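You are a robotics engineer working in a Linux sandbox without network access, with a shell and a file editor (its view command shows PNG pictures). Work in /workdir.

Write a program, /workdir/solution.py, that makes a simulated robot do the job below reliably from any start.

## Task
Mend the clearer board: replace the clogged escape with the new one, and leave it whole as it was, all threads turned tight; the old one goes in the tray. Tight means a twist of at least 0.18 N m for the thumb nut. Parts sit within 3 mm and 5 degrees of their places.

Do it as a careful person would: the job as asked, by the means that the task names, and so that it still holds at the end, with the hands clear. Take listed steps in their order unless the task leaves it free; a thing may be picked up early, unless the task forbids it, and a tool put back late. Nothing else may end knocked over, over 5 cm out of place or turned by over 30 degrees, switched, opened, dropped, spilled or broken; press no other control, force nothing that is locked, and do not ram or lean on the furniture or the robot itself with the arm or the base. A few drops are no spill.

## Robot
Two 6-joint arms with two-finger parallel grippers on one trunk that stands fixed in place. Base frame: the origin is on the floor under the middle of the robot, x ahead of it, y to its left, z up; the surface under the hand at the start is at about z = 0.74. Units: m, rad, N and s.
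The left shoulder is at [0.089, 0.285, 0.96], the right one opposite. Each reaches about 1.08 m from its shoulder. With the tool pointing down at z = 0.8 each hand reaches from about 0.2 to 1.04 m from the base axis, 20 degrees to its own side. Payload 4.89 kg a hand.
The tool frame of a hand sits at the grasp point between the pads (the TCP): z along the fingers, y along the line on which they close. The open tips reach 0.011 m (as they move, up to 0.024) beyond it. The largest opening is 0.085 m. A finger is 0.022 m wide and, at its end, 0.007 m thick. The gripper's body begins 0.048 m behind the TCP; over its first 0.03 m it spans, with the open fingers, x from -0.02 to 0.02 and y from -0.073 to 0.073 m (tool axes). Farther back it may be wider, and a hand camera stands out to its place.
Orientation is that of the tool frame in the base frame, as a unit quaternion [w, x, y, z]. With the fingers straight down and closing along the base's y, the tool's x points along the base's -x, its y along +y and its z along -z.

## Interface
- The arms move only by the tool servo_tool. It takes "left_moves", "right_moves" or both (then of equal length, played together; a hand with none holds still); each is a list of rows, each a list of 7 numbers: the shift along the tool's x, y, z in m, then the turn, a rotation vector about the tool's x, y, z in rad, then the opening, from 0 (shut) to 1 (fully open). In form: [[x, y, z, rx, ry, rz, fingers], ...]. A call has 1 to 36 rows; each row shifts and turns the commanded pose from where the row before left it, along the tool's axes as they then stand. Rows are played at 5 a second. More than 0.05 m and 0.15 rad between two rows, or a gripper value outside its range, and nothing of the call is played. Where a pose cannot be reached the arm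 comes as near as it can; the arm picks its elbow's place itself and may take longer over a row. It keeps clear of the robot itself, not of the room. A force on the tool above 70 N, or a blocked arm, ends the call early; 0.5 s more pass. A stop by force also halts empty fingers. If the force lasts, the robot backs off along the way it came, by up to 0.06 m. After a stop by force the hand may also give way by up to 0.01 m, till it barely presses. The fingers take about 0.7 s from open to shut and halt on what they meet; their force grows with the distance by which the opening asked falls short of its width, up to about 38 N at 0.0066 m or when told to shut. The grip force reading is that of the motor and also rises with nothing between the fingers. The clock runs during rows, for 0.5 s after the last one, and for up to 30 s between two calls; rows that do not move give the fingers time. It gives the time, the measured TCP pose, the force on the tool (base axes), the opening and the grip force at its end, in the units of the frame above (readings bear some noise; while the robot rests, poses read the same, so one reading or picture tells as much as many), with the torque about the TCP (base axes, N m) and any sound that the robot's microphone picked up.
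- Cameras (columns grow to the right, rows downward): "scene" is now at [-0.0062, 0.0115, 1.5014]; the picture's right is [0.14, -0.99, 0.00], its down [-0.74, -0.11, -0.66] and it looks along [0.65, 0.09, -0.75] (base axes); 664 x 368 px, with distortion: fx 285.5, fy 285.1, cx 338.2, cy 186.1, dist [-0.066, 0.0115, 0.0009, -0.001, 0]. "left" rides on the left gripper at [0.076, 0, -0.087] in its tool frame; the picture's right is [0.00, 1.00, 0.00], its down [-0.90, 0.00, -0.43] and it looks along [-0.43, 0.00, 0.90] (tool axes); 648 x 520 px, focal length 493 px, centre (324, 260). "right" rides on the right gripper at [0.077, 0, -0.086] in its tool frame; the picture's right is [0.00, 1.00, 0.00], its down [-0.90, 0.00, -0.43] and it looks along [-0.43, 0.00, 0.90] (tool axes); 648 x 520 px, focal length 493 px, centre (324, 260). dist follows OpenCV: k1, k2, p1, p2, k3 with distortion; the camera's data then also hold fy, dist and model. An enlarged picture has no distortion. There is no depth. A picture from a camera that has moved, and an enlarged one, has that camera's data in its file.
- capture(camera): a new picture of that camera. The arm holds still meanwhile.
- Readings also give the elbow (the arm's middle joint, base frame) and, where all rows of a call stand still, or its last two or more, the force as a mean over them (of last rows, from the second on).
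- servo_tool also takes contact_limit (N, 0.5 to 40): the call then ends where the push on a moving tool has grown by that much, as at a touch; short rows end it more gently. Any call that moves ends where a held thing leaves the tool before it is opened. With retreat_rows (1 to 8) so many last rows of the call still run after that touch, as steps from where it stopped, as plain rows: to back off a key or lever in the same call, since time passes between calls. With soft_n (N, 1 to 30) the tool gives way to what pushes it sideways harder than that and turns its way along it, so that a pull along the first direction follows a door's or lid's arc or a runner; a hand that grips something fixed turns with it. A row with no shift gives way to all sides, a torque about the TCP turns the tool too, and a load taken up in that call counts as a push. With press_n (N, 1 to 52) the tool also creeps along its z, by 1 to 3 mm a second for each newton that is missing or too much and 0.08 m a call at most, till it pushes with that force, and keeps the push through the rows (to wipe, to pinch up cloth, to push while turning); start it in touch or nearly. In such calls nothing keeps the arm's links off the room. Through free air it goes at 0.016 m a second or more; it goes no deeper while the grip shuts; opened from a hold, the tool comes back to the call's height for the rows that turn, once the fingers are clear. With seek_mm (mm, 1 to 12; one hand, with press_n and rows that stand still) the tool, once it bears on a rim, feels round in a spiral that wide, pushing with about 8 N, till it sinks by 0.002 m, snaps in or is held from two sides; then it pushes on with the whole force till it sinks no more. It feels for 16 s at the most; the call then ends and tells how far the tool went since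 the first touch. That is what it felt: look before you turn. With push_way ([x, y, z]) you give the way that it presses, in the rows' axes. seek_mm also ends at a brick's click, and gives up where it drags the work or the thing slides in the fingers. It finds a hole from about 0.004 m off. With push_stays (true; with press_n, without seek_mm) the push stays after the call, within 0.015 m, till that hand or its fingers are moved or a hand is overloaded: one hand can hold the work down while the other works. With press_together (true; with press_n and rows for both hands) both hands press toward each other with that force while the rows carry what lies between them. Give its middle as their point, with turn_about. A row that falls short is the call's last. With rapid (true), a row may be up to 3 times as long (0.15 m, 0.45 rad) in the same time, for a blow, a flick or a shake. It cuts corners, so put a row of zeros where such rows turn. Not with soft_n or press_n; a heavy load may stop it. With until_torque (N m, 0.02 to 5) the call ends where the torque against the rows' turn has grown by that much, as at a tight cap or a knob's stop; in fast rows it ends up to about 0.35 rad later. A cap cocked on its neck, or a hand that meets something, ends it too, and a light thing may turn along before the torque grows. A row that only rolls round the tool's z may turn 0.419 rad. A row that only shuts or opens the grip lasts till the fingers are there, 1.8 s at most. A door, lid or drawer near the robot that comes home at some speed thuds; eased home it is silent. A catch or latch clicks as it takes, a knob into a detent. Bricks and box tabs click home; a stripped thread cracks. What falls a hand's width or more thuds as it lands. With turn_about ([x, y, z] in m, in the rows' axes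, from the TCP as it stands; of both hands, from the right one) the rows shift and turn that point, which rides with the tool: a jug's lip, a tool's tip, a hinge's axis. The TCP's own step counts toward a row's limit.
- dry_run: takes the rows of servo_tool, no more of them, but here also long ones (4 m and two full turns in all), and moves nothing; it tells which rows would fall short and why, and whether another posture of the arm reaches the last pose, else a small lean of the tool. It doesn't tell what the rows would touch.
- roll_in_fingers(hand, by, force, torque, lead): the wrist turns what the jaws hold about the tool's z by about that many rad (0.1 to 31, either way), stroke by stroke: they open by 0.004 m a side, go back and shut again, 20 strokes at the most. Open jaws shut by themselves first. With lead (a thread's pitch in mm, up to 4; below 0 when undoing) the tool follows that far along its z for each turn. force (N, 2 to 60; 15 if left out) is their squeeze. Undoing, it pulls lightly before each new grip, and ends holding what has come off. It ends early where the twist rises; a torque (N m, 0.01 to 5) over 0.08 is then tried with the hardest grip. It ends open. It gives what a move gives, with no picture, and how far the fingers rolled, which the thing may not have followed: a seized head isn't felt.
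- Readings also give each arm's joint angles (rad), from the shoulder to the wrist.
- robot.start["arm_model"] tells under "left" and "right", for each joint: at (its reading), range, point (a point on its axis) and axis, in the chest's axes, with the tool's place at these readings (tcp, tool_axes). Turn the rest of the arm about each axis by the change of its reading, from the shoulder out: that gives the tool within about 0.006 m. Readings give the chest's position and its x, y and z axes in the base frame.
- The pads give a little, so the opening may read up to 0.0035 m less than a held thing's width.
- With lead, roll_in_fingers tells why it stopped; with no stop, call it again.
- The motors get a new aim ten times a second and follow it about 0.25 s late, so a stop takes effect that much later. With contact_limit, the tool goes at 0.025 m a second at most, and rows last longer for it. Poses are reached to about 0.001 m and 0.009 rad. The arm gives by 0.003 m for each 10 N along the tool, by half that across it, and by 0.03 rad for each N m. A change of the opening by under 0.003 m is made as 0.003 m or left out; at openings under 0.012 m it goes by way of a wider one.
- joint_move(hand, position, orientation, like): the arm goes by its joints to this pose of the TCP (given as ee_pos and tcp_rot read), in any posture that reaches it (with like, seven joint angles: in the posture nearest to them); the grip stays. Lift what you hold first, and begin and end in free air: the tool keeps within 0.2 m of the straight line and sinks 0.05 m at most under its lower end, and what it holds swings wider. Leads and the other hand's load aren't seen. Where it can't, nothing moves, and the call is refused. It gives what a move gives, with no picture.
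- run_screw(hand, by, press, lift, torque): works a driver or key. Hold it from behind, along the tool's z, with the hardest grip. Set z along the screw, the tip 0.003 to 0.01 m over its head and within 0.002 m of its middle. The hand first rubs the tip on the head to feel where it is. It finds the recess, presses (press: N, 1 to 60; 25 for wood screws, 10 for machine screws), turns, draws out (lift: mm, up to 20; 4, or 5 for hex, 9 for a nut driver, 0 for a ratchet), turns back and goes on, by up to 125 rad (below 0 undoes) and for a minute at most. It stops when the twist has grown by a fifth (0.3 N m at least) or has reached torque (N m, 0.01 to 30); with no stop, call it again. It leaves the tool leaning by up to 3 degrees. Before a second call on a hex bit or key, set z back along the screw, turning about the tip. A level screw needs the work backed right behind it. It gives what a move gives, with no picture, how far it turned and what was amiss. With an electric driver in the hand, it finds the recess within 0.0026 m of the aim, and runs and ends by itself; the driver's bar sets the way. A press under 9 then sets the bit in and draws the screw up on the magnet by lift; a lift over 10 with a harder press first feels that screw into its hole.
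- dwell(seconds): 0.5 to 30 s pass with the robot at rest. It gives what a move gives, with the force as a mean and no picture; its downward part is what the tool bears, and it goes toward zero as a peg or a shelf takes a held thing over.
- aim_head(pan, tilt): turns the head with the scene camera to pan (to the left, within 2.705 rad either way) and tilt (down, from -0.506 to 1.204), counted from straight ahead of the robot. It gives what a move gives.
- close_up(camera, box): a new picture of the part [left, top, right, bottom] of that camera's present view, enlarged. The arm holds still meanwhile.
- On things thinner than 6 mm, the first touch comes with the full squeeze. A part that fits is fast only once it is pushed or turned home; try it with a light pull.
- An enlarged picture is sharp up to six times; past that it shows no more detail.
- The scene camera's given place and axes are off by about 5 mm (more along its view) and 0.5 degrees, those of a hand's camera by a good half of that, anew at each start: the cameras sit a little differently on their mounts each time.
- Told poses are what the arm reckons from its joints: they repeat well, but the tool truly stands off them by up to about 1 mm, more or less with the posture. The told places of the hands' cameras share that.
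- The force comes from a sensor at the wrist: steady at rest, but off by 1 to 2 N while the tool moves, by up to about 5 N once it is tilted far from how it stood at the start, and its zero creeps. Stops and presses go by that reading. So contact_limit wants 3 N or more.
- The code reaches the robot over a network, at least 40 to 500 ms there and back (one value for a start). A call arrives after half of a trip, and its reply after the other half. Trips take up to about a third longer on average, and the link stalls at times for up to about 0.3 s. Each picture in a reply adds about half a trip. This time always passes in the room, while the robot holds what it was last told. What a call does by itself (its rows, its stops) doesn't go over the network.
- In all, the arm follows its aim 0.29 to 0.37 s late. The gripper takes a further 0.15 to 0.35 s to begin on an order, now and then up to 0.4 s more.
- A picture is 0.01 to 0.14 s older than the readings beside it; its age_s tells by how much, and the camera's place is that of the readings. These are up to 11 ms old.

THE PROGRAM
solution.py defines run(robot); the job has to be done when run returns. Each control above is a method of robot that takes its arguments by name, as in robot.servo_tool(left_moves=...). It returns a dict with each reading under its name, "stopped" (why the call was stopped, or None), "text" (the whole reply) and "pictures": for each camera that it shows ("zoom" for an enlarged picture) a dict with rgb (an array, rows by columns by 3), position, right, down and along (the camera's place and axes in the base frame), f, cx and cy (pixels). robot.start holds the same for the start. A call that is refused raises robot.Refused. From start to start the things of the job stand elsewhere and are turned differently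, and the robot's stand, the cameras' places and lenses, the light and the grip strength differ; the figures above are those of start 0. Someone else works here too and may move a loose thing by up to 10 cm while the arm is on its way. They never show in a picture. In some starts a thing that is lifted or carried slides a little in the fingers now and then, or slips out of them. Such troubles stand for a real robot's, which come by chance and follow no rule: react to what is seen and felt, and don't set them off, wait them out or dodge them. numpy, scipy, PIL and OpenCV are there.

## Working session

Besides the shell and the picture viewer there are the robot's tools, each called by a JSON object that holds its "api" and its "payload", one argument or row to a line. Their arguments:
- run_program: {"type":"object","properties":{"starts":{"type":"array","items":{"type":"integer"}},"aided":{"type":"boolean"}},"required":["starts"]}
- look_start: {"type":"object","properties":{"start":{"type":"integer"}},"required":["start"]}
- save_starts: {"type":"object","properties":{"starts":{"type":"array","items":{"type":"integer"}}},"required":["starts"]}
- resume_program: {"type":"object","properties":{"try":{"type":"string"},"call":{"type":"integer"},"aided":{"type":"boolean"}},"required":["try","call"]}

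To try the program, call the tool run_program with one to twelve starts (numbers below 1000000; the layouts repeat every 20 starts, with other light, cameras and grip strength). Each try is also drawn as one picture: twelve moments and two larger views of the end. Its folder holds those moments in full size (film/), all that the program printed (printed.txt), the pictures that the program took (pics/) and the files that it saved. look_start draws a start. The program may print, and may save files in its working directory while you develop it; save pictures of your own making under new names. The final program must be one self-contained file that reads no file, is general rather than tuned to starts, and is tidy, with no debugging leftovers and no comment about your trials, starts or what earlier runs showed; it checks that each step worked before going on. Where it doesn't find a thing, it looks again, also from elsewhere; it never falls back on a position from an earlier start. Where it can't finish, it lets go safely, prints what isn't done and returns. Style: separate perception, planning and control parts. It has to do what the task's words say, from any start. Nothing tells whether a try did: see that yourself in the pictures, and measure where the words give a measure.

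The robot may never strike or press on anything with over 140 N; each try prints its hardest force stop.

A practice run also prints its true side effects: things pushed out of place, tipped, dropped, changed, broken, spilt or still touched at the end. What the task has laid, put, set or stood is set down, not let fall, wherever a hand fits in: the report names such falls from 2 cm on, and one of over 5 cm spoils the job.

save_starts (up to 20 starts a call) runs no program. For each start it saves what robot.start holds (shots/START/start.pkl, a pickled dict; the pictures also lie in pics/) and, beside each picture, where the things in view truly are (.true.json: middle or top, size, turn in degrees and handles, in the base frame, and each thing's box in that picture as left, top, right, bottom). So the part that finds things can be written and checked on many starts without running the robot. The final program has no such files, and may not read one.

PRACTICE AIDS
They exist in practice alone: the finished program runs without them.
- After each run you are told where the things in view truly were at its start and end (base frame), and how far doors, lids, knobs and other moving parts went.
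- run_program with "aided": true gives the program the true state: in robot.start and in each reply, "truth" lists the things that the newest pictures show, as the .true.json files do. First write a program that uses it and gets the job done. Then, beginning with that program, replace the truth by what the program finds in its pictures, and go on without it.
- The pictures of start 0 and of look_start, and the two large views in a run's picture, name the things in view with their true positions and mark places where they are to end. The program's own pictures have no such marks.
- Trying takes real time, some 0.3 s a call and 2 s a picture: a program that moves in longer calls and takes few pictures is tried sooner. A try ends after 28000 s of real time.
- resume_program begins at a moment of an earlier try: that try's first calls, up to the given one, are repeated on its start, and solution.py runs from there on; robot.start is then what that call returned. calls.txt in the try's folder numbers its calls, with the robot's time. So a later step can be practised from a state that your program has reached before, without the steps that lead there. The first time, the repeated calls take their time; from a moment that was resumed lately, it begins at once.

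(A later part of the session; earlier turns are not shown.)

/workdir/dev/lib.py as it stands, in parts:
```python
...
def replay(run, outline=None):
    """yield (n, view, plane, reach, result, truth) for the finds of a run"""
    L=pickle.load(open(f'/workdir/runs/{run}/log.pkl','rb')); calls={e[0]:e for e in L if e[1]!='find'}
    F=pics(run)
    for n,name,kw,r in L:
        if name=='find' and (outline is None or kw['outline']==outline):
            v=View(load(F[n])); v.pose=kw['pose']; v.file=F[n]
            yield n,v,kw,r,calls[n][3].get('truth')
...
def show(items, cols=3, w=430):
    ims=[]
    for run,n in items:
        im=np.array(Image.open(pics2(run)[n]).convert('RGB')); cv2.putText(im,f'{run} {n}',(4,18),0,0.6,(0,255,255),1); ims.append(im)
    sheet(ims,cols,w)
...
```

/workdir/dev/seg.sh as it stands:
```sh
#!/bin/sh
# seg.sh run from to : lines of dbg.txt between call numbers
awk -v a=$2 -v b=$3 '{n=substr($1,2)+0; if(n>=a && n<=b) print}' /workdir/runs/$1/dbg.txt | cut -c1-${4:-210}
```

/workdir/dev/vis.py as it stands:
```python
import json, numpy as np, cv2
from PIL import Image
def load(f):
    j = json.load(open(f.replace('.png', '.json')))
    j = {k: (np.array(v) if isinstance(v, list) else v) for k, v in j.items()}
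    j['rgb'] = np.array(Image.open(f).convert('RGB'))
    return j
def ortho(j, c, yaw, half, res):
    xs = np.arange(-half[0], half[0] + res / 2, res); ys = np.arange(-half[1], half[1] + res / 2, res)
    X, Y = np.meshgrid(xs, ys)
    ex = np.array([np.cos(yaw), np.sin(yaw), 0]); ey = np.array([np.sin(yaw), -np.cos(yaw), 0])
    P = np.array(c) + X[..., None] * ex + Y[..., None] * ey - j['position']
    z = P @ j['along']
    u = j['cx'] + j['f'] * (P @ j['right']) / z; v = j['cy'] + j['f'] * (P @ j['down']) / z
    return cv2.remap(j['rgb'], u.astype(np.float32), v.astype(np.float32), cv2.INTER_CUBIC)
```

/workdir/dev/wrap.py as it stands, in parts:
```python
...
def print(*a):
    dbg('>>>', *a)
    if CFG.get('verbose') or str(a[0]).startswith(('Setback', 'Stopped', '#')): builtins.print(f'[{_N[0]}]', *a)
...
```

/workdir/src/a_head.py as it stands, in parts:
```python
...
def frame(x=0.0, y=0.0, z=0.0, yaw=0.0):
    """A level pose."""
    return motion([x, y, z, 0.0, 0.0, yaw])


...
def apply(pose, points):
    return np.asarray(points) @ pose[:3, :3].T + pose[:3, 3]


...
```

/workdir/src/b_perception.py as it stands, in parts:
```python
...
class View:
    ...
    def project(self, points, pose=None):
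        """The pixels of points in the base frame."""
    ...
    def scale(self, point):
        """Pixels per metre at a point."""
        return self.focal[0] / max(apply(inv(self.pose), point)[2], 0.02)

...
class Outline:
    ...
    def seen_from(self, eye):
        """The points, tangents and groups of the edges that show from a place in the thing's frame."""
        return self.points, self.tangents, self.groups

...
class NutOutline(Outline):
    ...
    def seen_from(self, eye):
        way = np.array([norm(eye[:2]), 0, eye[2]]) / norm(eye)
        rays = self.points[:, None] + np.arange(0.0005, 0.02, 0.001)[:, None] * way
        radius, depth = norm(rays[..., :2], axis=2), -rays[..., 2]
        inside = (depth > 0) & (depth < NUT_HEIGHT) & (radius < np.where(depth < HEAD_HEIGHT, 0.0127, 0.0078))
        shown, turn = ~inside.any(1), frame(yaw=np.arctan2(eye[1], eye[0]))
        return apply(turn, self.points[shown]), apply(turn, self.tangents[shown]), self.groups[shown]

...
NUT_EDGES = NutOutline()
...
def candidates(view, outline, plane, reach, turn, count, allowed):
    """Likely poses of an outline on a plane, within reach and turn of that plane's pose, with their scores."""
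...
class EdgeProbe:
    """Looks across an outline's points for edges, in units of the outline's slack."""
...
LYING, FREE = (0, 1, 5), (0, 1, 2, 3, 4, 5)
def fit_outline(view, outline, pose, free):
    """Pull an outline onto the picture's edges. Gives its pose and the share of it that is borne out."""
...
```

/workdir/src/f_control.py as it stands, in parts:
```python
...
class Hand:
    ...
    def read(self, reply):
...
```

{"api": "run_program", "payload": {
  "starts": [6,9,15,7],
  "aided": true
}}

```text
start 6: the program ran to its end; ended at 1277 s after 437 calls; force stops 0; side effects: none; picture: runs/018_start6/film.png
truly, at the start (base frame, m): clearer board middle [0.608, -0.009, 0.761], turned -76.0 degrees; new escape middle [0.589, 0.393, 0.748], turned -106.0 degrees; perforated cover middle [0.608, -0.009, 0.778], turned -76.0 degrees; thumb nut middle [0.596, 0.04, 0.78], turned -76.0 degrees; thumb nut middle [0.62, -0.057, 0.78], turned -76.0 degrees; clogged escape middle [0.608, -0.009, 0.762], turned -76.0 degrees; tray top [0.544, -0.375, 0.744], turned -101.0 degrees; tray middle [0.544, -0.375, 0.756], turned -101.0 degrees
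truly, at the end (base frame, m): clearer board middle [0.609, -0.011, 0.761], turned -76.0 degrees; new escape middle [0.589, 0.393, 0.748], turned -106.0 degrees; perforated cover middle [0.609, -0.011, 0.778], turned -76.0 degrees; thumb nut middle [0.61, 0.091, 0.767], turned 104.0 degrees; thumb nut middle [0.621, -0.059, 0.78], turned -76.0 degrees; clogged escape middle [0.609, -0.011, 0.762], turned -76.0 degrees; tray top [0.544, -0.375, 0.744], turned -101.0 degrees; tray middle [0.544, -0.375, 0.756], turned -101.0 degrees; separator middle [0.625, -0.861, 0.792], turned 0.0 degrees; separator middle [0.625, -0.896, 0.792], turned 0.0 degrees; separator middle [0.625, -0.929, 0.792], turned 0.0 degrees
[83] # drop
[100] # drop
[134] Setback: the left nut is nowhere to be seen
[187] Setback: the left nut is nowhere to be seen
[220] Setback: the left nut is nowhere to be seen
[249] Setback: the left nut is nowhere to be seen
[322] # drop
[338] Setback: the left nut is not between the fingers as it should be
[352] Setback: the left nut is not between the fingers as it should be
[366] Setback: the left nut is not between the fingers as it should be
[380] Setback: the left nut is not between the fingers as it should be
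[394] Setback: the left nut is not between the fingers as it should be
[408] Setback: the left nut is not between the fingers as it should be
[422] Setback: the left nut is not between the fingers as it should be
[436] Setback: the left nut is not between the fingers as it should be
[436] Stopped, as there were too many setbacks. Not done: pick, drop, pick, drop, pick, aside, tightening the left nut, undo, undo.

start 9: the program ran to its end; ended at 363 s after 192 calls; force stops 0; side effects: none; picture: runs/018_start9/film.png
truly, at the start (base frame, m): clearer board middle [0.65, 0.017, 0.761], turned -89.0 degrees; new escape middle [0.588, 0.382, 0.748], turned -120.0 degrees; perforated cover middle [0.65, 0.017, 0.778], turned -89.0 degrees; thumb nut middle [0.649, 0.067, 0.78], turned -89.0 degrees; thumb nut middle [0.65, -0.033, 0.78], turned -89.0 degrees; clogged escape middle [0.65, 0.017, 0.762], turned -89.0 degrees; tray top [0.634, -0.328, 0.744], turned -110.0 degrees; tray middle [0.634, -0.328, 0.756], turned -110.0 degrees
truly, at the end (base frame, m): clearer board middle [0.65, 0.017, 0.761], turned -89.0 degrees; new escape middle [0.588, 0.382, 0.748], turned -120.0 degrees; perforated cover middle [0.65, 0.017, 0.778], turned -89.0 degrees; thumb nut middle [0.665, 0.131, 0.762], turned -53.0 degrees; thumb nut middle [0.65, -0.033, 0.78], turned -89.0 degrees; clogged escape middle [0.65, 0.017, 0.762], turned -89.0 degrees; tray top [0.634, -0.328, 0.744], turned -110.0 degrees; separator middle [0.625, -0.861, 0.792], turned 0.0 degrees; separator middle [0.625, -0.896, 0.792], turned 0.0 degrees; tray middle [0.634, -0.328, 0.756], turned -110.0 degrees; separator middle [0.625, -0.929, 0.792], turned 0.0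 degrees
[83] # drop
[100] # drop
[114] Setback: the fingers met something beside the left nut
[125] Setback: the fingers met something beside the left nut
[136] Setback: the fingers met something beside the left nut
[147] Setback: the fingers met something beside the left nut
[158] Setback: the fingers met something beside the left nut
[169] Setback: the fingers met something beside the left nut
[180] Setback: the fingers met something beside the left nut
[191] Setback: the fingers met something beside the left nut
[191] Stopped, as there were too many setbacks. Not done: pick, drop, pick, drop, pick, drop, pick, aside, tightening the left nut, undo, undo.

start 15: the program ran to its end; ended at 796 s after 408 calls; force stops 0; side effects: none; picture: runs/018_start15/film.png
truly, at the start (base frame, m): clearer board middle [0.496, 0.059, 0.761], turned -100.0 degrees; new escape middle [0.447, 0.395, 0.748], turned 166.0 degrees; perforated cover middle [0.496, 0.059, 0.778], turned -100.0 degrees; thumb nut middle [0.505, 0.108, 0.78], turned -100.0 degrees; thumb nut middle [0.488, 0.01, 0.78], turned -100.0 degrees; clogged escape middle [0.496, 0.059, 0.762], turned -100.0 degrees; tray top [0.444, -0.323, 0.744], turned -109.0 degrees; leaflet middle [0.822, 0.004, 0.873], turned -90.0 degrees; tray middle [0.444, -0.323, 0.756], turned -109.0 degrees
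truly, at the end (base frame, m): clearer board middle [0.497, 0.059, 0.761], turned -100.0 degrees; new escape middle [0.447, 0.395, 0.748], turned 166.0 degrees; perforated cover middle [0.497, 0.059, 0.778], turned -100.0 degrees; thumb nut middle [0.505, 0.109, 0.78], turned 160.0 degrees; thumb nut middle [0.488, 0.01, 0.78], turned -58.0 degrees; clogged escape middle [0.497, 0.059, 0.762], turned -100.0 degrees; tray top [0.444, -0.323, 0.744], turned -109.0 degrees; separator middle [0.525, -0.811, 0.792], turned 0.0 degrees; separator middle [0.525, -0.846, 0.792], turned 0.0 degrees; separator middle [0.525, -0.879, 0.792], turned 0.0 degrees; tray middle [0.444, -0.323, 0.756], turned -109.0 degrees
[83] # drop
[142] # drop
[188] # drop
[205] # drop
[222] # drop
[238] Setback: the left nut is not between the fingers as it should be
[252] Setback: the left nut is not between the fingers as it should be
[266] Setback: the left nut is not between the fingers as it should be
[280] Setback: the left nut is not between the fingers as it should be
[381] # breakaway left nut [6, 17, 34, 33, 28, 18, 14, 7, 9, 7, 5, 7, 5, 4]
[407] # breakaway right nut [10, 21, 12, 9, 10, 1, 3, 3, 4, 2, 0, 1, 2, 3]

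start 7: the program ran to its end; ended at 670 s after 342 calls; force stops 0; side effects: none; picture: runs/018_start7/film.png
truly, at the start (base frame, m): clearer board middle [0.703, 0.122, 0.761], turned -95.0 degrees; new escape middle [0.636, 0.43, 0.748], turned 15.0 degrees; perforated cover middle [0.703, 0.122, 0.778], turned -95.0 degrees; thumb nut middle [0.708, 0.172, 0.78], turned -95.0 degrees; thumb nut middle [0.699, 0.073, 0.78], turned -95.0 degrees; clogged escape middle [0.703, 0.122, 0.762], turned -95.0 degrees; tray top [0.707, -0.236, 0.744], turned -111.0 degrees; tray middle [0.707, -0.236, 0.756], turned -111.0 degrees
truly, at the end (base frame, m): clearer board middle [0.703, 0.121, 0.761], turned -95.0 degrees; new escape middle [0.636, 0.43, 0.748], turned 15.0 degrees; perforated cover middle [0.703, 0.121, 0.778], turned -95.0 degrees; thumb nut middle [0.707, 0.171, 0.78], turned -68.0 degrees; thumb nut middle [0.699, 0.072, 0.78], turned -47.0 degrees; clogged escape middle [0.703, 0.121, 0.762], turned -95.0 degrees; tray top [0.707, -0.236, 0.744], turned -111.0 degrees; separator middle [0.675, -0.711, 0.792], turned 0.0 degrees; separator middle [0.675, -0.746, 0.792], turned 0.0 degrees; separator middle [0.675, -0.779, 0.792], turned 0.0 degrees; comb section middle [0.519, -0.892, 0.794], turned -92.0 degrees; comb section middle [0.601, -0.892, 0.794], turned -87.0 degrees; comb section middle [0.683, -0.892, 0.794], turned -91.0 degrees
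[83] # drop
[100] # drop
[117] # drop
[177] # drop
[210] # drop
[315] # breakaway left nut [25, 19, 7, -4, 8, 6, 5, 4, 2, 2, 3, 1, 4, 1]
[341] # breakaway right nut [20, 9, 9, 8, 5, 6, 4, 1, 4, 2, 3, 4, 3, 2]
```

```bash
cd /workdir; for s in 6 9 15 7; do echo == $s; grep -E "between|TRUE|turn_up|# drop|Setback" runs/018_start$s/dbg.txt | sed -E "s/\('(clearer|clogged|new esc|perfora|tray)'[^)]*\),? ?//g" | grep -v "TRUE \[\]" | cut -c1-150 | head -32; done
```

```text
== 6
[4]    TRUE [('thumb n', 0.596, 0.04, 0.78, -76.0, 0), ('thumb n', 0.62, -0.057, 0.78, -76.0, 0), ]
[36] between ('(595.0 40.9 786.5 | 22.0 tilt 0.0)', 'TILT 2')
[83] >>> # drop
[88]    TRUE [('thumb n', 0.575, 0.09, 0.762, -70.0, 0)]
[95] between ('(574.1 91.3 768.5 | 29.6 tilt 0.0)', 'TILT 2')
[100] >>> # drop
[105]    TRUE [('thumb n', 0.658, 0.133, 0.767, 81.0, 90)]
[116] between None
[134] >>> Setback: the left nut is nowhere to be seen
[163] between None
[173]    TRUE [('thumb n', 0.62, -0.057, 0.779, -76.0, 0), ('thumb n', 0.658, 0.133, 0.766, 81.0, 90)]
[187] >>> Setback: the left nut is nowhere to be seen
[196] between None
[220] >>> Setback: the left nut is nowhere to be seen
[229] between None
[249] >>> Setback: the left nut is nowhere to be seen
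[258] between None
[279] between None
[288] between ('(659.5 133.4 768.4 | -9.0 tilt 0.0)', 'TILT 90')
[300]    TRUE [('thumb n', 0.52, 0.137, 0.767, -166.0, 90)]
[303] between ('(518.4 140.6 769.0 | 104.2 tilt 0.0)', 'TILT 90')
[311] turn_up 
[313]    TRUE [('thumb n', 0.519, 0.141, 0.762, 120.0, 0)]
[316] between ('(518.0 141.6 768.4 | 9.0 tilt 0.0)', 'TILT 2')
[322] >>> # drop
[327]    TRUE [('thumb n', 0.603, 0.103, 0.767, 104.0, 90)]
[334] between ('(600.1 103.4 768.1 | -165.8 tilt 0.0)', 'TILT 91')
[338] >>> Setback: the left nut is not between the fingers as it should be
[340]    TRUE [('thumb n', 0.605, 0.1, 0.767, 104.0, 90)]
[348] between ('(601.3 100.3 768.6 | -166.2 tilt 0.0)', 'TILT 91')
[352] >>> Setback: the left nut is not between the fingers as it should be
[354]    TRUE [('thumb n', 0.606, 0.098, 0.767, 104.0, 90)]
== 9
[4]    TRUE [('thumb n', 0.649, 0.067, 0.78, -89.0, 0), ('thumb n', 0.65, -0.033, 0.78, -89.0, 0), ]
[36] between ('(648.9 68.4 786.5 | 0.6 tilt 0.0)', 'TILT 2')
[83] >>> # drop
[88]    TRUE [('thumb n', 0.698, 0.088, 0.762, -76.0, 0)]
[95] between ('(698.0 89.4 767.8 | -2.2 tilt 0.0)', 'TILT 2')
[100] >>> # drop
[105]    TRUE [('thumb n', 0.665, 0.131, 0.762, -53.0, 0)]
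[112] between ('(665.1 132.2 768.6 | 1.4 tilt 0.0)', 'TILT 1')
[114] >>> Setback: the fingers met something beside the left nut
[123] between ('(665.3 132.3 768.4 | -1.9 tilt 0.0)', 'TILT 1')
[125] >>> Setback: the fingers met something beside the left nut
[134] between ('(665.8 132.2 767.4 | -8.8 tilt 0.0)', 'TILT 1')
[136] >>> Setback: the fingers met something beside the left nut
[145] between ('(665.4 132.1 767.9 | -5.3 tilt 0.0)', 'TILT 1')
[147] >>> Setback: the fingers met something beside the left nut
[156] between ('(665.1 132.3 768.4 | 2.7 tilt 0.0)', 'TILT 1')
[158] >>> Setback: the fingers met something beside the left nut
[167] between ('(665.1 132.3 768.9 | -6.8 tilt 0.0)', 'TILT 1')
[169] >>> Setback: the fingers met something beside the left nut
[178] between ('(665.1 132.3 768.5 | 5.8 tilt 0.0)', 'TILT 1')
[180] >>> Setback: the fingers met something beside the left nut
[189] between ('(665.4 132.3 768.2 | -1.0 tilt 0.0)', 'TILT 1')
[191] >>> Setback: the fingers met something beside the left nut
== 15
[4]    TRUE [('thumb n', 0.488, 0.01, 0.78, -100.0, 0), ('thumb n', 0.505, 0.108, 0.78, -100.0, 0), ]
[36] between ('(503.8 107.6 786.4 | 0.4 tilt 0.0)', 'TILT 2')
[83] >>> # drop
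[88]    TRUE [('thumb n', 0.519, 0.178, 0.762, 172.0, 180)]
[95] between ('(518.1 177.7 768.7 | 133.6 tilt 0.0)', 'TILT 180')
[107]    TRUE [('thumb n', 0.475, 0.23, 0.762, 172.0, 180)]
[110] between ('(473.5 229.9 768.8 | 129.7 tilt 0.0)', 'TILT 180')
[118] turn_up 
[120]    TRUE [('thumb n', 0.471, 0.228, 0.767, 171.0, 90)]
[123] between ('(470.3 230.1 768.4 | 80.9 tilt 0.0)', 'TILT 90')
[131] turn_up 
[133]    TRUE [('thumb n', 0.471, 0.231, 0.762, 153.0, 0)]
[136] between ('(470.2 230.7 768.1 | -14.3 tilt 0.0)', 'TILT 2')
[142] >>> # drop
[147]    TRUE [('thumb n', 0.458, 0.156, 0.767, 121.0, 90)]
[154] between ('(455.2 154.7 767.9 | -147.9 tilt 0.0)', 'TILT 92')
[166]    TRUE [('thumb n', 0.475, 0.228, 0.767, -10.0, 90)]
[169] between ('(474.4 230.5 768.7 | 79.9 tilt 0.0)', 'TILT 90')
[177] turn_up 
[179]    TRUE [('thumb n', 0.475, 0.231, 0.762, 29.0, 0)]
[182] between ('(473.9 230.7 768.5 | -17.6 tilt 0.0)', 'TILT 2')
[188] >>> # drop
[193]    TRUE [('thumb n', 0.543, 0.075, 0.762, 81.0, 0)]
[200] between ('(542.0 74.3 768.6 | -13.7 tilt 0.0)', 'TILT 2')
[205] >>> # drop
[210]    TRUE [('thumb n', 0.57, 0.135, 0.762, 31.0, 0)]
[217] between ('(568.8 134.7 768.2 | -15.7 tilt 0.0)', 'TILT 2')
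[222] >>> # drop
[227]    TRUE [('thumb n', 0.47, 0.127, 0.765, 57.0, 38)]
[234] between ('(467.2 126.7 767.8 | 165.9 tilt 0.0)', 'TILT 38')
[238] >>> Setback: the left nut is not between the fingers as it should be
[240]    TRUE [('thumb n', 0.468, 0.128, 0.763, 53.0, 14)]
== 7
[4]    TRUE [('thumb n', 0.699, 0.073, 0.78, -95.0, 0), ('thumb n', 0.708, 0.172, 0.78, -95.0, 0)]
[36] between ('(709.0 172.7 787.1 | 175.5 tilt 0.0)', 'TILT 4')
[83] >>> # drop
[88]    TRUE [('thumb n', 0.74, 0.229, 0.762, -145.0, 0)]
[95] between ('(741.9 229.4 768.6 | 171.8 tilt 0.0)', 'TILT 3')
[100] >>> # drop
[105]    TRUE [('thumb n', 0.758, 0.197, 0.762, 156.0, 0)]
[112] between ('(759.6 197.7 768.4 | 175.2 tilt 0.0)', 'TILT 3')
[117] >>> # drop
[122]    TRUE [('thumb n', 0.776, 0.313, 0.767, 90.0, 90)]
[129] between None
[138] between ('(775.3 313.7 767.7 | 179.5 tilt 0.0)', 'TILT 91')
[150]    TRUE [('thumb n', 0.668, 0.289, 0.767, -5.0, 90)]
[153] between ('(670.0 292.2 767.7 | 85.3 tilt 0.0)', 'TILT 90')
[161] turn_up 
[163]    TRUE [('thumb n', 0.669, 0.292, 0.762, 10.0, 0)]
[166] between None
[171] between ('(670.1 292.9 769.0 | -166.9 tilt 0.0)', 'TILT 2')
[177] >>> # drop
[182]    TRUE [('thumb n', 0.743, 0.215, 0.765, 34.0, 37)]
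[189] between ('(744.5 216.7 768.3 | 59.0 tilt 0.0)', 'TILT 38')
[201]    TRUE [('thumb n', 0.667, 0.282, 0.762, 65.0, 0)]
[204] between ('(668.8 282.7 768.9 | -158.5 tilt 0.0)', 'TILT 1')
[210] >>> # drop
[215]    TRUE [('thumb n', 0.755, 0.204, 0.762, 108.0, 0)]
[222] between ('(756.8 204.6 768.1 | 173.4 tilt 0.0)', 'TILT 3')
[235]    TRUE [('thumb n', 0.77, 0.177, 0.762, 107.0, 0)]
[240] between ('(770.6 178.1 769.6 | 175.4 tilt 0.0)', 'TILT 3')
[248]    TRUE [('thumb n', 0.656, 0.153, 0.798, -103.0, 1)]
[291]    TRUE [('thumb n', 0.698, 0.072, 0.78, -95.0, 0), ('thumb n', 0.707, 0.172, 0.78, -117.0, 0)]
[294] between ('(708.3 172.4 786.2 | -179.6 tilt 0.0)', 'TILT 4')
[317]    TRUE [('thumb n', 0.699, 0.072, 0.78, -95.0, 0), ('thumb n', 0.707, 0.171, 0.78, -68.0, 0)]
```

```bash
cd /workdir && dev/seg.sh 018_start6 109 134 190 | grep -v "rows" | head -24; dev/seg.sh 018_start6 334 338 170; dev/seg.sh 018_start9 112 114 170;  dev/seg.sh 018_start15 234 238 170; python3 -c "
exec(open('dev/lib.py').read())
show([('018_start6',109),('018_start6',114),('018_start6',116),('018_start6',331),('018_start6',334),('018_start9',109),('018_start15',231),('018_start15',234),('018_start7',127),('018_start7',129),('018_start7',164),('018_start7',166)],4,390)
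"
```

```text
[109]   sight left nut 27 (574.1 67.1 769.0 | -75.8 tilt 0.0) -> None [[0.57, 0.57, 0.55]]
[111]   sight left nut 27 (626.0 42.0 769.0 | 104.1 tilt 0.0) -> (570.1 58.0 765.5 | 14.3 tilt 0.0) [[0.73, 0.69, 0.66]]
[113]   sight left nut 27 (570.1 58.0 769.0 | 14.3 tilt 0.0) -> (565.8 43.4 760.9 | 13.8 tilt 0.0) [[0.69, 0.65, 0.65]]
[116]   find NUT_EDGES (565.8 43.4 760.9 | 13.8 tilt 0.0) [0.62, 0.59, 0.57, 0.54] (573.2 54.9 743.8 | 16.0 tilt 75.1)
[116]   find NUT_EDGES (565.8 43.4 760.9 | 13.8 tilt 0.0) [0.65, 0.6, 0.6, 0.6] (568.9 46.6 791.1 | 2.4 tilt 68.1)
[116] between None
[118]   sight left nut 1 (565.8 43.4 760.9 | 13.8 tilt 0.0) -> None [[0.68, 0.65, 0.61]]
[118]   sight left nut 27 (565.8 43.4 769.0 | 13.8 tilt 0.0) -> None [[0.59, 0.47, 0.46]]
[120]   sight left nut 27 (565.8 43.4 769.0 | 13.8 tilt 0.0) -> None [[0.67, 0.66, 0.64]]
[122]   sight left nut 27 (527.3 -7.4 769.0 | 104.1 tilt 0.0) -> None [[0.6, 0.59, 0.58]]
[124]   sight left nut 27 (527.3 142.6 769.0 | 104.1 tilt 0.0) -> None [[0.64, 0.62, 0.59]]
[126]   sight left nut 27 (687.3 -7.4 769.0 | 104.1 tilt 0.0) -> None [[0.68, 0.64, 0.64]]
[128]   sight left nut 27 (687.3 142.6 769.0 | 104.1 tilt 0.0) -> None [[0.64, 0.57, 0.33]]
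[130]   sight left nut 27 (527.3 -157.4 769.0 | 104.1 tilt 0.0) -> None [[0.45, 0.42, 0.4]]
[132]   sight left nut 27 (687.3 -157.4 769.0 | 104.1 tilt 0.0) -> None [[0.68, 0.59, 0.54]]
[134]   sight left nut 27 (527.3 292.6 769.0 | 104.1 tilt 0.0) -> None [[0.68, 0.64, 0.64]]
[134] >>> Setback: the left nut is nowhere to be seen
[334]   find NUT_EDGES (598.4 104.3 772.3 | -165.4 tilt 0.0) [0.86, 0.85, 0.84, 0.84] (593.2 103.1 770.8 | -165.7 tilt 90.6)
[334]   find NUT_EDGES (598.4 104.3 772.3 | -165.4 tilt 0.0) [0.86, 0.86, 0.86, 0.86] (594.0 100.7 770.2 | -166.7 tilt 90.7)
[334] between ('(600.1 103.4 768.1 | -165.8 tilt 0.0)', 'TILT 91')
[335]    l t1077 3 rows  [601.4 102.3 827.1] j7 0.56 F [0.8, -0.1, 0.1] Tz 0.0 w 0.0403 0.0  
[336]    l t1080 9 rows {'contact_limit': 4.0} [600.9 101.9 796.9] j7 0.562 F [0.2, 0.3, 0.3] Tz 0.0 w 0.0403 0.0  
[337]    l t1081 1 rows  [602.1 101.5 802.8] j7 0.56 F [0.3, 0.1, 13.1] Tz 0.0 w 0.0 25.9  
[338]    l t1083 1 rows  [602.1 101.4 802.2] j7 0.562 F [-0.1, -0.2, 0.6] Tz -0.01 w 0.038 0.0  
[338] >>> Setback: the left nut is not between the fingers as it should be
[112]   find NUT_EDGES (664.9 132.5 769.5 | -36.9 tilt 0.0) [0.95, 0.95, 0.95, 0.95] (665.6 131.9 768.3 | -24.5 tilt 2.2)
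[112]   find NUT_EDGES (664.9 132.5 769.5 | -36.9 tilt 0.0) [0.95, 0.95, 0.94, 0.93] (665.2 132.5 768.1 | -35.1 tilt 2.1)
[112] between ('(665.1 132.2 768.6 | 1.4 tilt 0.0)', 'TILT 1')
[113]    l t224 3 rows  [665.3 130.2 811.9] j7 0.265 F [0.2, 0.7, 0.7] Tz 0.03 w 0.0401 0.0  
[114]    l t226 9 rows {'contact_limit': 4.0} [665.3 131.1 788.9] j7 0.264 F [-0.4, 1.3, 1.7] Tz 0.0 w 0.0401 0.0 stopped in row 8 (left hand): TOUCH 
[114] >>> Setback: the fingers met something beside the left nut
[234]   find NUT_EDGES (467.2 126.7 768.4 | 168.0 tilt 0.0) [0.92, 0.88, 0.86, 0.85] (464.3 127.2 769.6 | 174.6 tilt 37.9)
[234]   find NUT_EDGES (467.2 126.7 768.4 | 168.0 tilt 0.0) [0.92, 0.92, 0.91, 0.91] (464.0 127.5 770.0 | 166.8 tilt 38.8)
[234] between ('(467.2 126.7 767.8 | 165.9 tilt 0.0)', 'TILT 38')
[235]    l t481 3 rows  [468.5 126.9 827.7] j7 0.106 F [0.9, 0.2, 0.4] Tz 0.0 w 0.0405 0.1  
[236]    l t484 9 rows {'contact_limit': 4.0} [469.  126.6 798. ] j7 0.106 F [1.0, 0.7, 0.7] Tz 0.01 w 0.0405 0.1  
[237]    l t485 1 rows  [468.6 127.3 797.7] j7 0.106 F [1.1, 0.7, 0.5] Tz 0.0 w 0.0 25.4  
[238]    l t487 1 rows  [468.6 127.3 797.7] j7 0.106 F [1.1, 0.7, 0.5] Tz 0.0 w 0.038 0.2  
[238] >>> Setback: the left nut is not between the fingers as it should be
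```

View /workdir/pics/m.png

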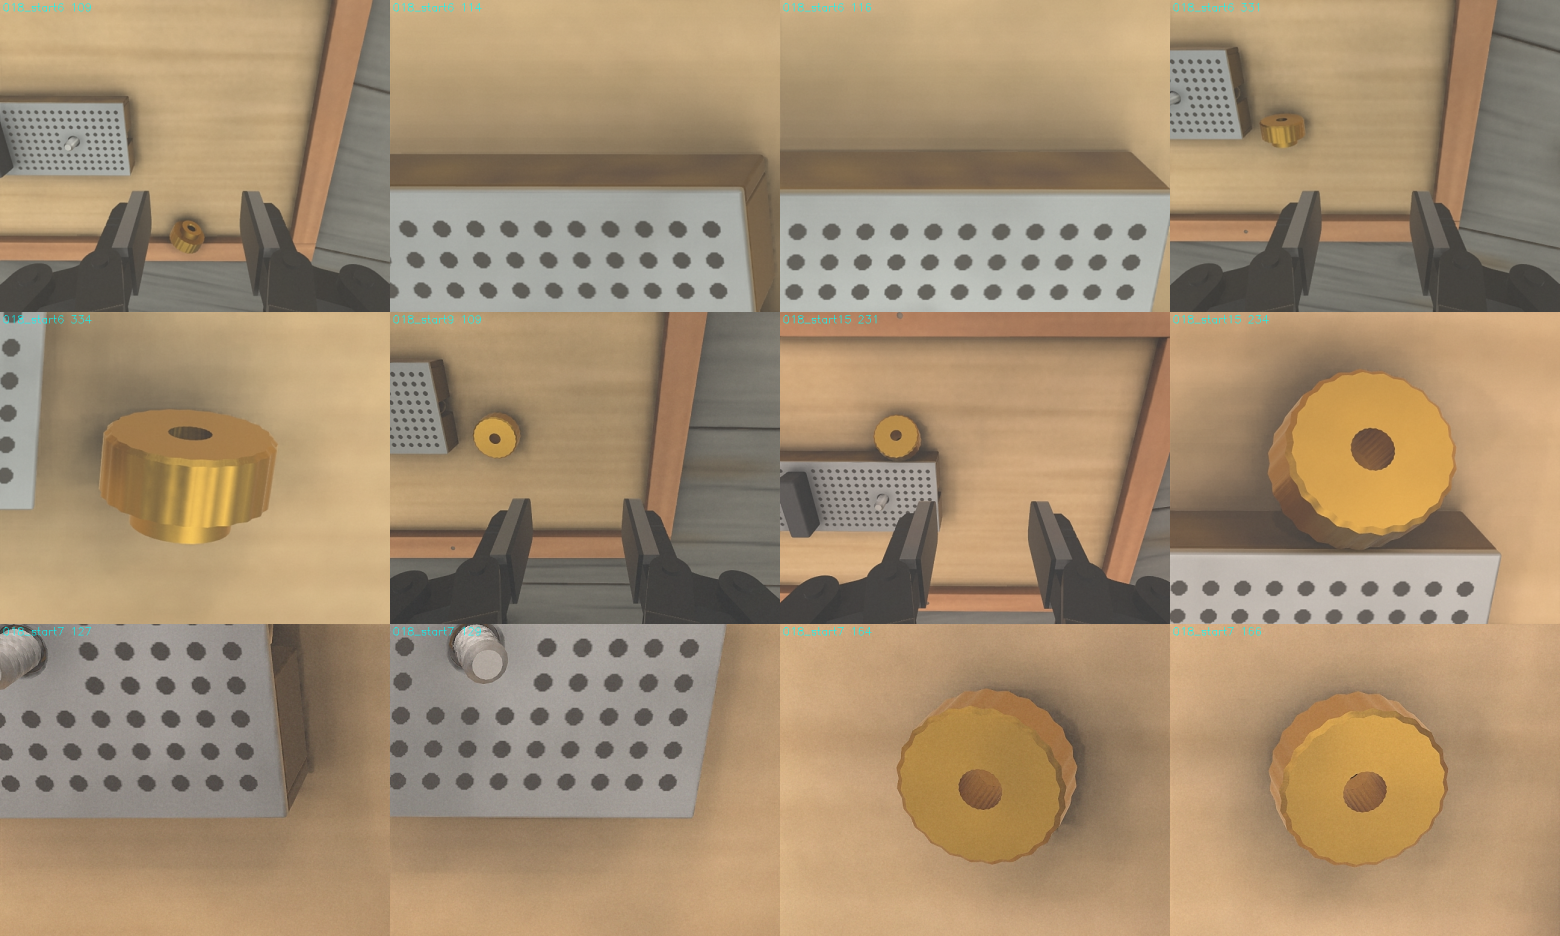

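```bash
cd /workdir && nproc; dev/seg.sh 018_start7 163 166 170 | grep -v rows; cat > dev/t_nut3.py <<'E'
exec(open('dev/lib.py').read())
from multiprocessing import Pool
def items(run):
    for n,v,kw,r,tr in replay(run,'NUT_EDGES'):
        if len(kw['planes'])==27: yield run,n,v,kw,[np.array(t['centre']) for t in tr if t['name'].startswith('thumb')]
data=[d for run in ('018_start6','018_start7','018_start15','018_start9') for d in list(items(run))[:24]]
def chance(v,pose):
    probe=EdgeProbe(v,NUT_EDGES.slack,pose); pts,tan,g=NUT_EDGES.seen_from(apply(inv(pose),v.eye)); out=[]
    for d in ([1,1],[1,-1],[-1,1],[-1,-1]):
        px,_,way,found=probe(frame(*np.array(d)*0.002)@pose,pts,tan,1.5); out.append((found&(abs(way)<1)).mean())
    return np.mean(out)
def job(k):
    run,n,v,kw,T=data[k]
    c=sorted([p for pl in kw['planes'] for p in candidates(v,NUT_EDGES,pl,kw['reach'],np.pi,4,None)],key=lambda p:-p[1])[:10]
    out=[]
    for pose,score in c:
        f,s=fit_outline(v,NUT_EDGES,pose,FREE)
        true=any(norm(v.project(apply(f,[0,0,-.0075]))-v.project(t))/v.scale(t)<0.005 for t in T)
        out.append((true,score,s,chance(v,f)))
    return run,n,out
with Pool(4) as P: R=P.map(job,range(len(data)))
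for run,n,out in R[::2]:
    f=lambda L:' '.join('%.2f/%.2f/%.2f'%o[1:] for o in L[:3])
    print(run[4:],n,'TRUE',f([o for o in out if o[0]]),' FALSE',f(sorted([o for o in out if not o[0]],key=lambda o:-o[2])[:2]))
A=np.array([o for _,_,out in R for o in out],float)
for t in (1,0): print(t,'score',np.round(np.percentile(A[A[:,0]==t,1],[5,50,95,100]),2),'supp',np.round(np.percentile(A[A[:,0]==t,2],[5,50,95,100]),2),'s-c',np.round(np.percentile((A[:,2]-A[:,3])[A[:,0]==t],[5,50,95,100]),2))
E
OMP_NUM_THREADS=1 timeout 570 python3 dev/t_nut3.py
```

```text
2
[163]    TRUE [('thumb n', 0.669, 0.292, 0.762, 10.0, 0)]
[163]   sight left nut 1 (670.0 292.2 767.7 | 85.3 tilt 0.0) -> (669.4 293.6 770.7 | -29.7 tilt 0.0) [[0.89, 0.88, 0.6]]
[166]   find NUT_EDGES (669.4 293.6 770.7 | -29.7 tilt 0.0) [0.98, 0.96, 0.94, 0.93] (668.7 294.3 772.5 | -127.7 tilt 4.4)
[166]   find NUT_EDGES (669.4 293.6 770.7 | -29.7 tilt 0.0) [0.79, 0.78, 0.77, 0.77] (672.0 294.2 763.8 | -137.9 tilt 22.9)
[166] between None
start6 90 TRUE 0.86/0.74/0.18 0.86/0.96/0.28 0.75/0.95/0.26  FALSE 
start6 107 TRUE   FALSE 0.59/0.71/0.19 0.54/0.64/0.24
start6 111 TRUE 0.77/0.86/0.24 0.72/0.62/0.20 0.63/0.68/0.18  FALSE 0.59/0.73/0.33 0.55/0.47/0.22
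start6 118 TRUE   FALSE 0.49/0.59/0.12 0.51/0.47/0.20
start6 122 TRUE   FALSE 0.54/0.60/0.39 0.52/0.59/0.18
start6 126 TRUE 0.81/0.87/0.22 0.77/0.87/0.26 0.70/0.78/0.27  FALSE 0.54/0.44/0.23 0.53/0.39/0.24
start6 130 TRUE 0.75/0.87/0.23 0.63/0.89/0.23 0.53/0.88/0.23  FALSE 0.61/0.55/0.20 0.55/0.45/0.23
start6 134 TRUE   FALSE 0.57/0.68/0.37 0.58/0.64/0.36
start6 142 TRUE 0.69/0.73/0.25 0.61/0.70/0.26  FALSE 0.58/0.68/0.19 0.57/0.68/0.22
start6 146 TRUE 0.53/0.33/0.29  FALSE 0.54/0.68/0.30 0.55/0.66/0.12
start6 150 TRUE 0.52/0.37/0.29 0.51/0.59/0.24  FALSE 0.53/0.65/0.35 0.54/0.55/0.16
start6 154 TRUE 0.77/0.92/0.24 0.76/0.70/0.23 0.59/0.69/0.24  FALSE 0.65/0.64/0.21 0.56/0.31/0.11
start7 90 TRUE 0.79/0.92/0.38 0.76/0.80/0.27 0.69/0.10/0.42  FALSE 0.63/0.76/0.31 0.61/0.60/0.38
start7 107 TRUE 0.72/0.94/0.37 0.68/0.77/0.30 0.67/0.20/0.43  FALSE 0.58/0.67/0.38 0.56/0.67/0.36
start7 124 TRUE   FALSE 0.57/0.69/0.36 0.50/0.69/0.40
start7 131 TRUE   FALSE 0.40/0.56/0.33 0.40/0.55/0.09
start7 184 TRUE 0.58/0.95/0.28 0.54/0.66/0.37 0.53/0.95/0.28  FALSE 0.53/0.78/0.30 0.58/0.73/0.30
start7 217 TRUE 0.77/0.85/0.34 0.72/0.75/0.30 0.60/0.13/0.43  FALSE 0.61/0.67/0.35 0.55/0.55/0.40
start15 90 TRUE 0.83/0.97/0.26 0.73/0.97/0.27 0.72/0.48/0.33  FALSE 
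start15 149 TRUE 0.54/0.91/0.21 0.52/0.43/0.40 0.51/0.47/0.43  FALSE 0.50/0.63/0.16 0.48/0.50/0.30
start15 195 TRUE 0.86/0.76/0.22 0.84/0.95/0.26 0.74/0.93/0.31  FALSE 
start15 212 TRUE 0.86/0.76/0.21 0.85/0.95/0.33 0.75/0.73/0.20  FALSE 
start15 229 TRUE 0.73/0.65/0.20 0.72/0.63/0.20 0.61/0.67/0.23  FALSE 0.54/0.30/0.26 0.58/0.27/0.15
start15 245 TRUE 0.84/0.92/0.23 0.76/0.88/0.20 0.76/0.88/0.19  FALSE 0.59/0.63/0.32
start15 273 TRUE 0.85/0.95/0.24 0.76/0.87/0.19 0.74/0.88/0.21  FALSE 
start9 90 TRUE 0.87/0.96/0.34 0.86/0.73/0.24 0.73/0.85/0.32  FALSE 
start9 107 TRUE 0.87/0.71/0.20 0.86/0.95/0.33 0.73/0.95/0.31  FALSE 
1 score [0.52 0.66 0.85 0.87] supp [0.33 0.75 0.96 0.98] s-c [0.04 0.51 0.7  0.77]
0 score [0.43 0.54 0.61 0.71] supp [0.14 0.46 0.69 0.79] s-c [-0.05  0.22  0.47  0.56]
```

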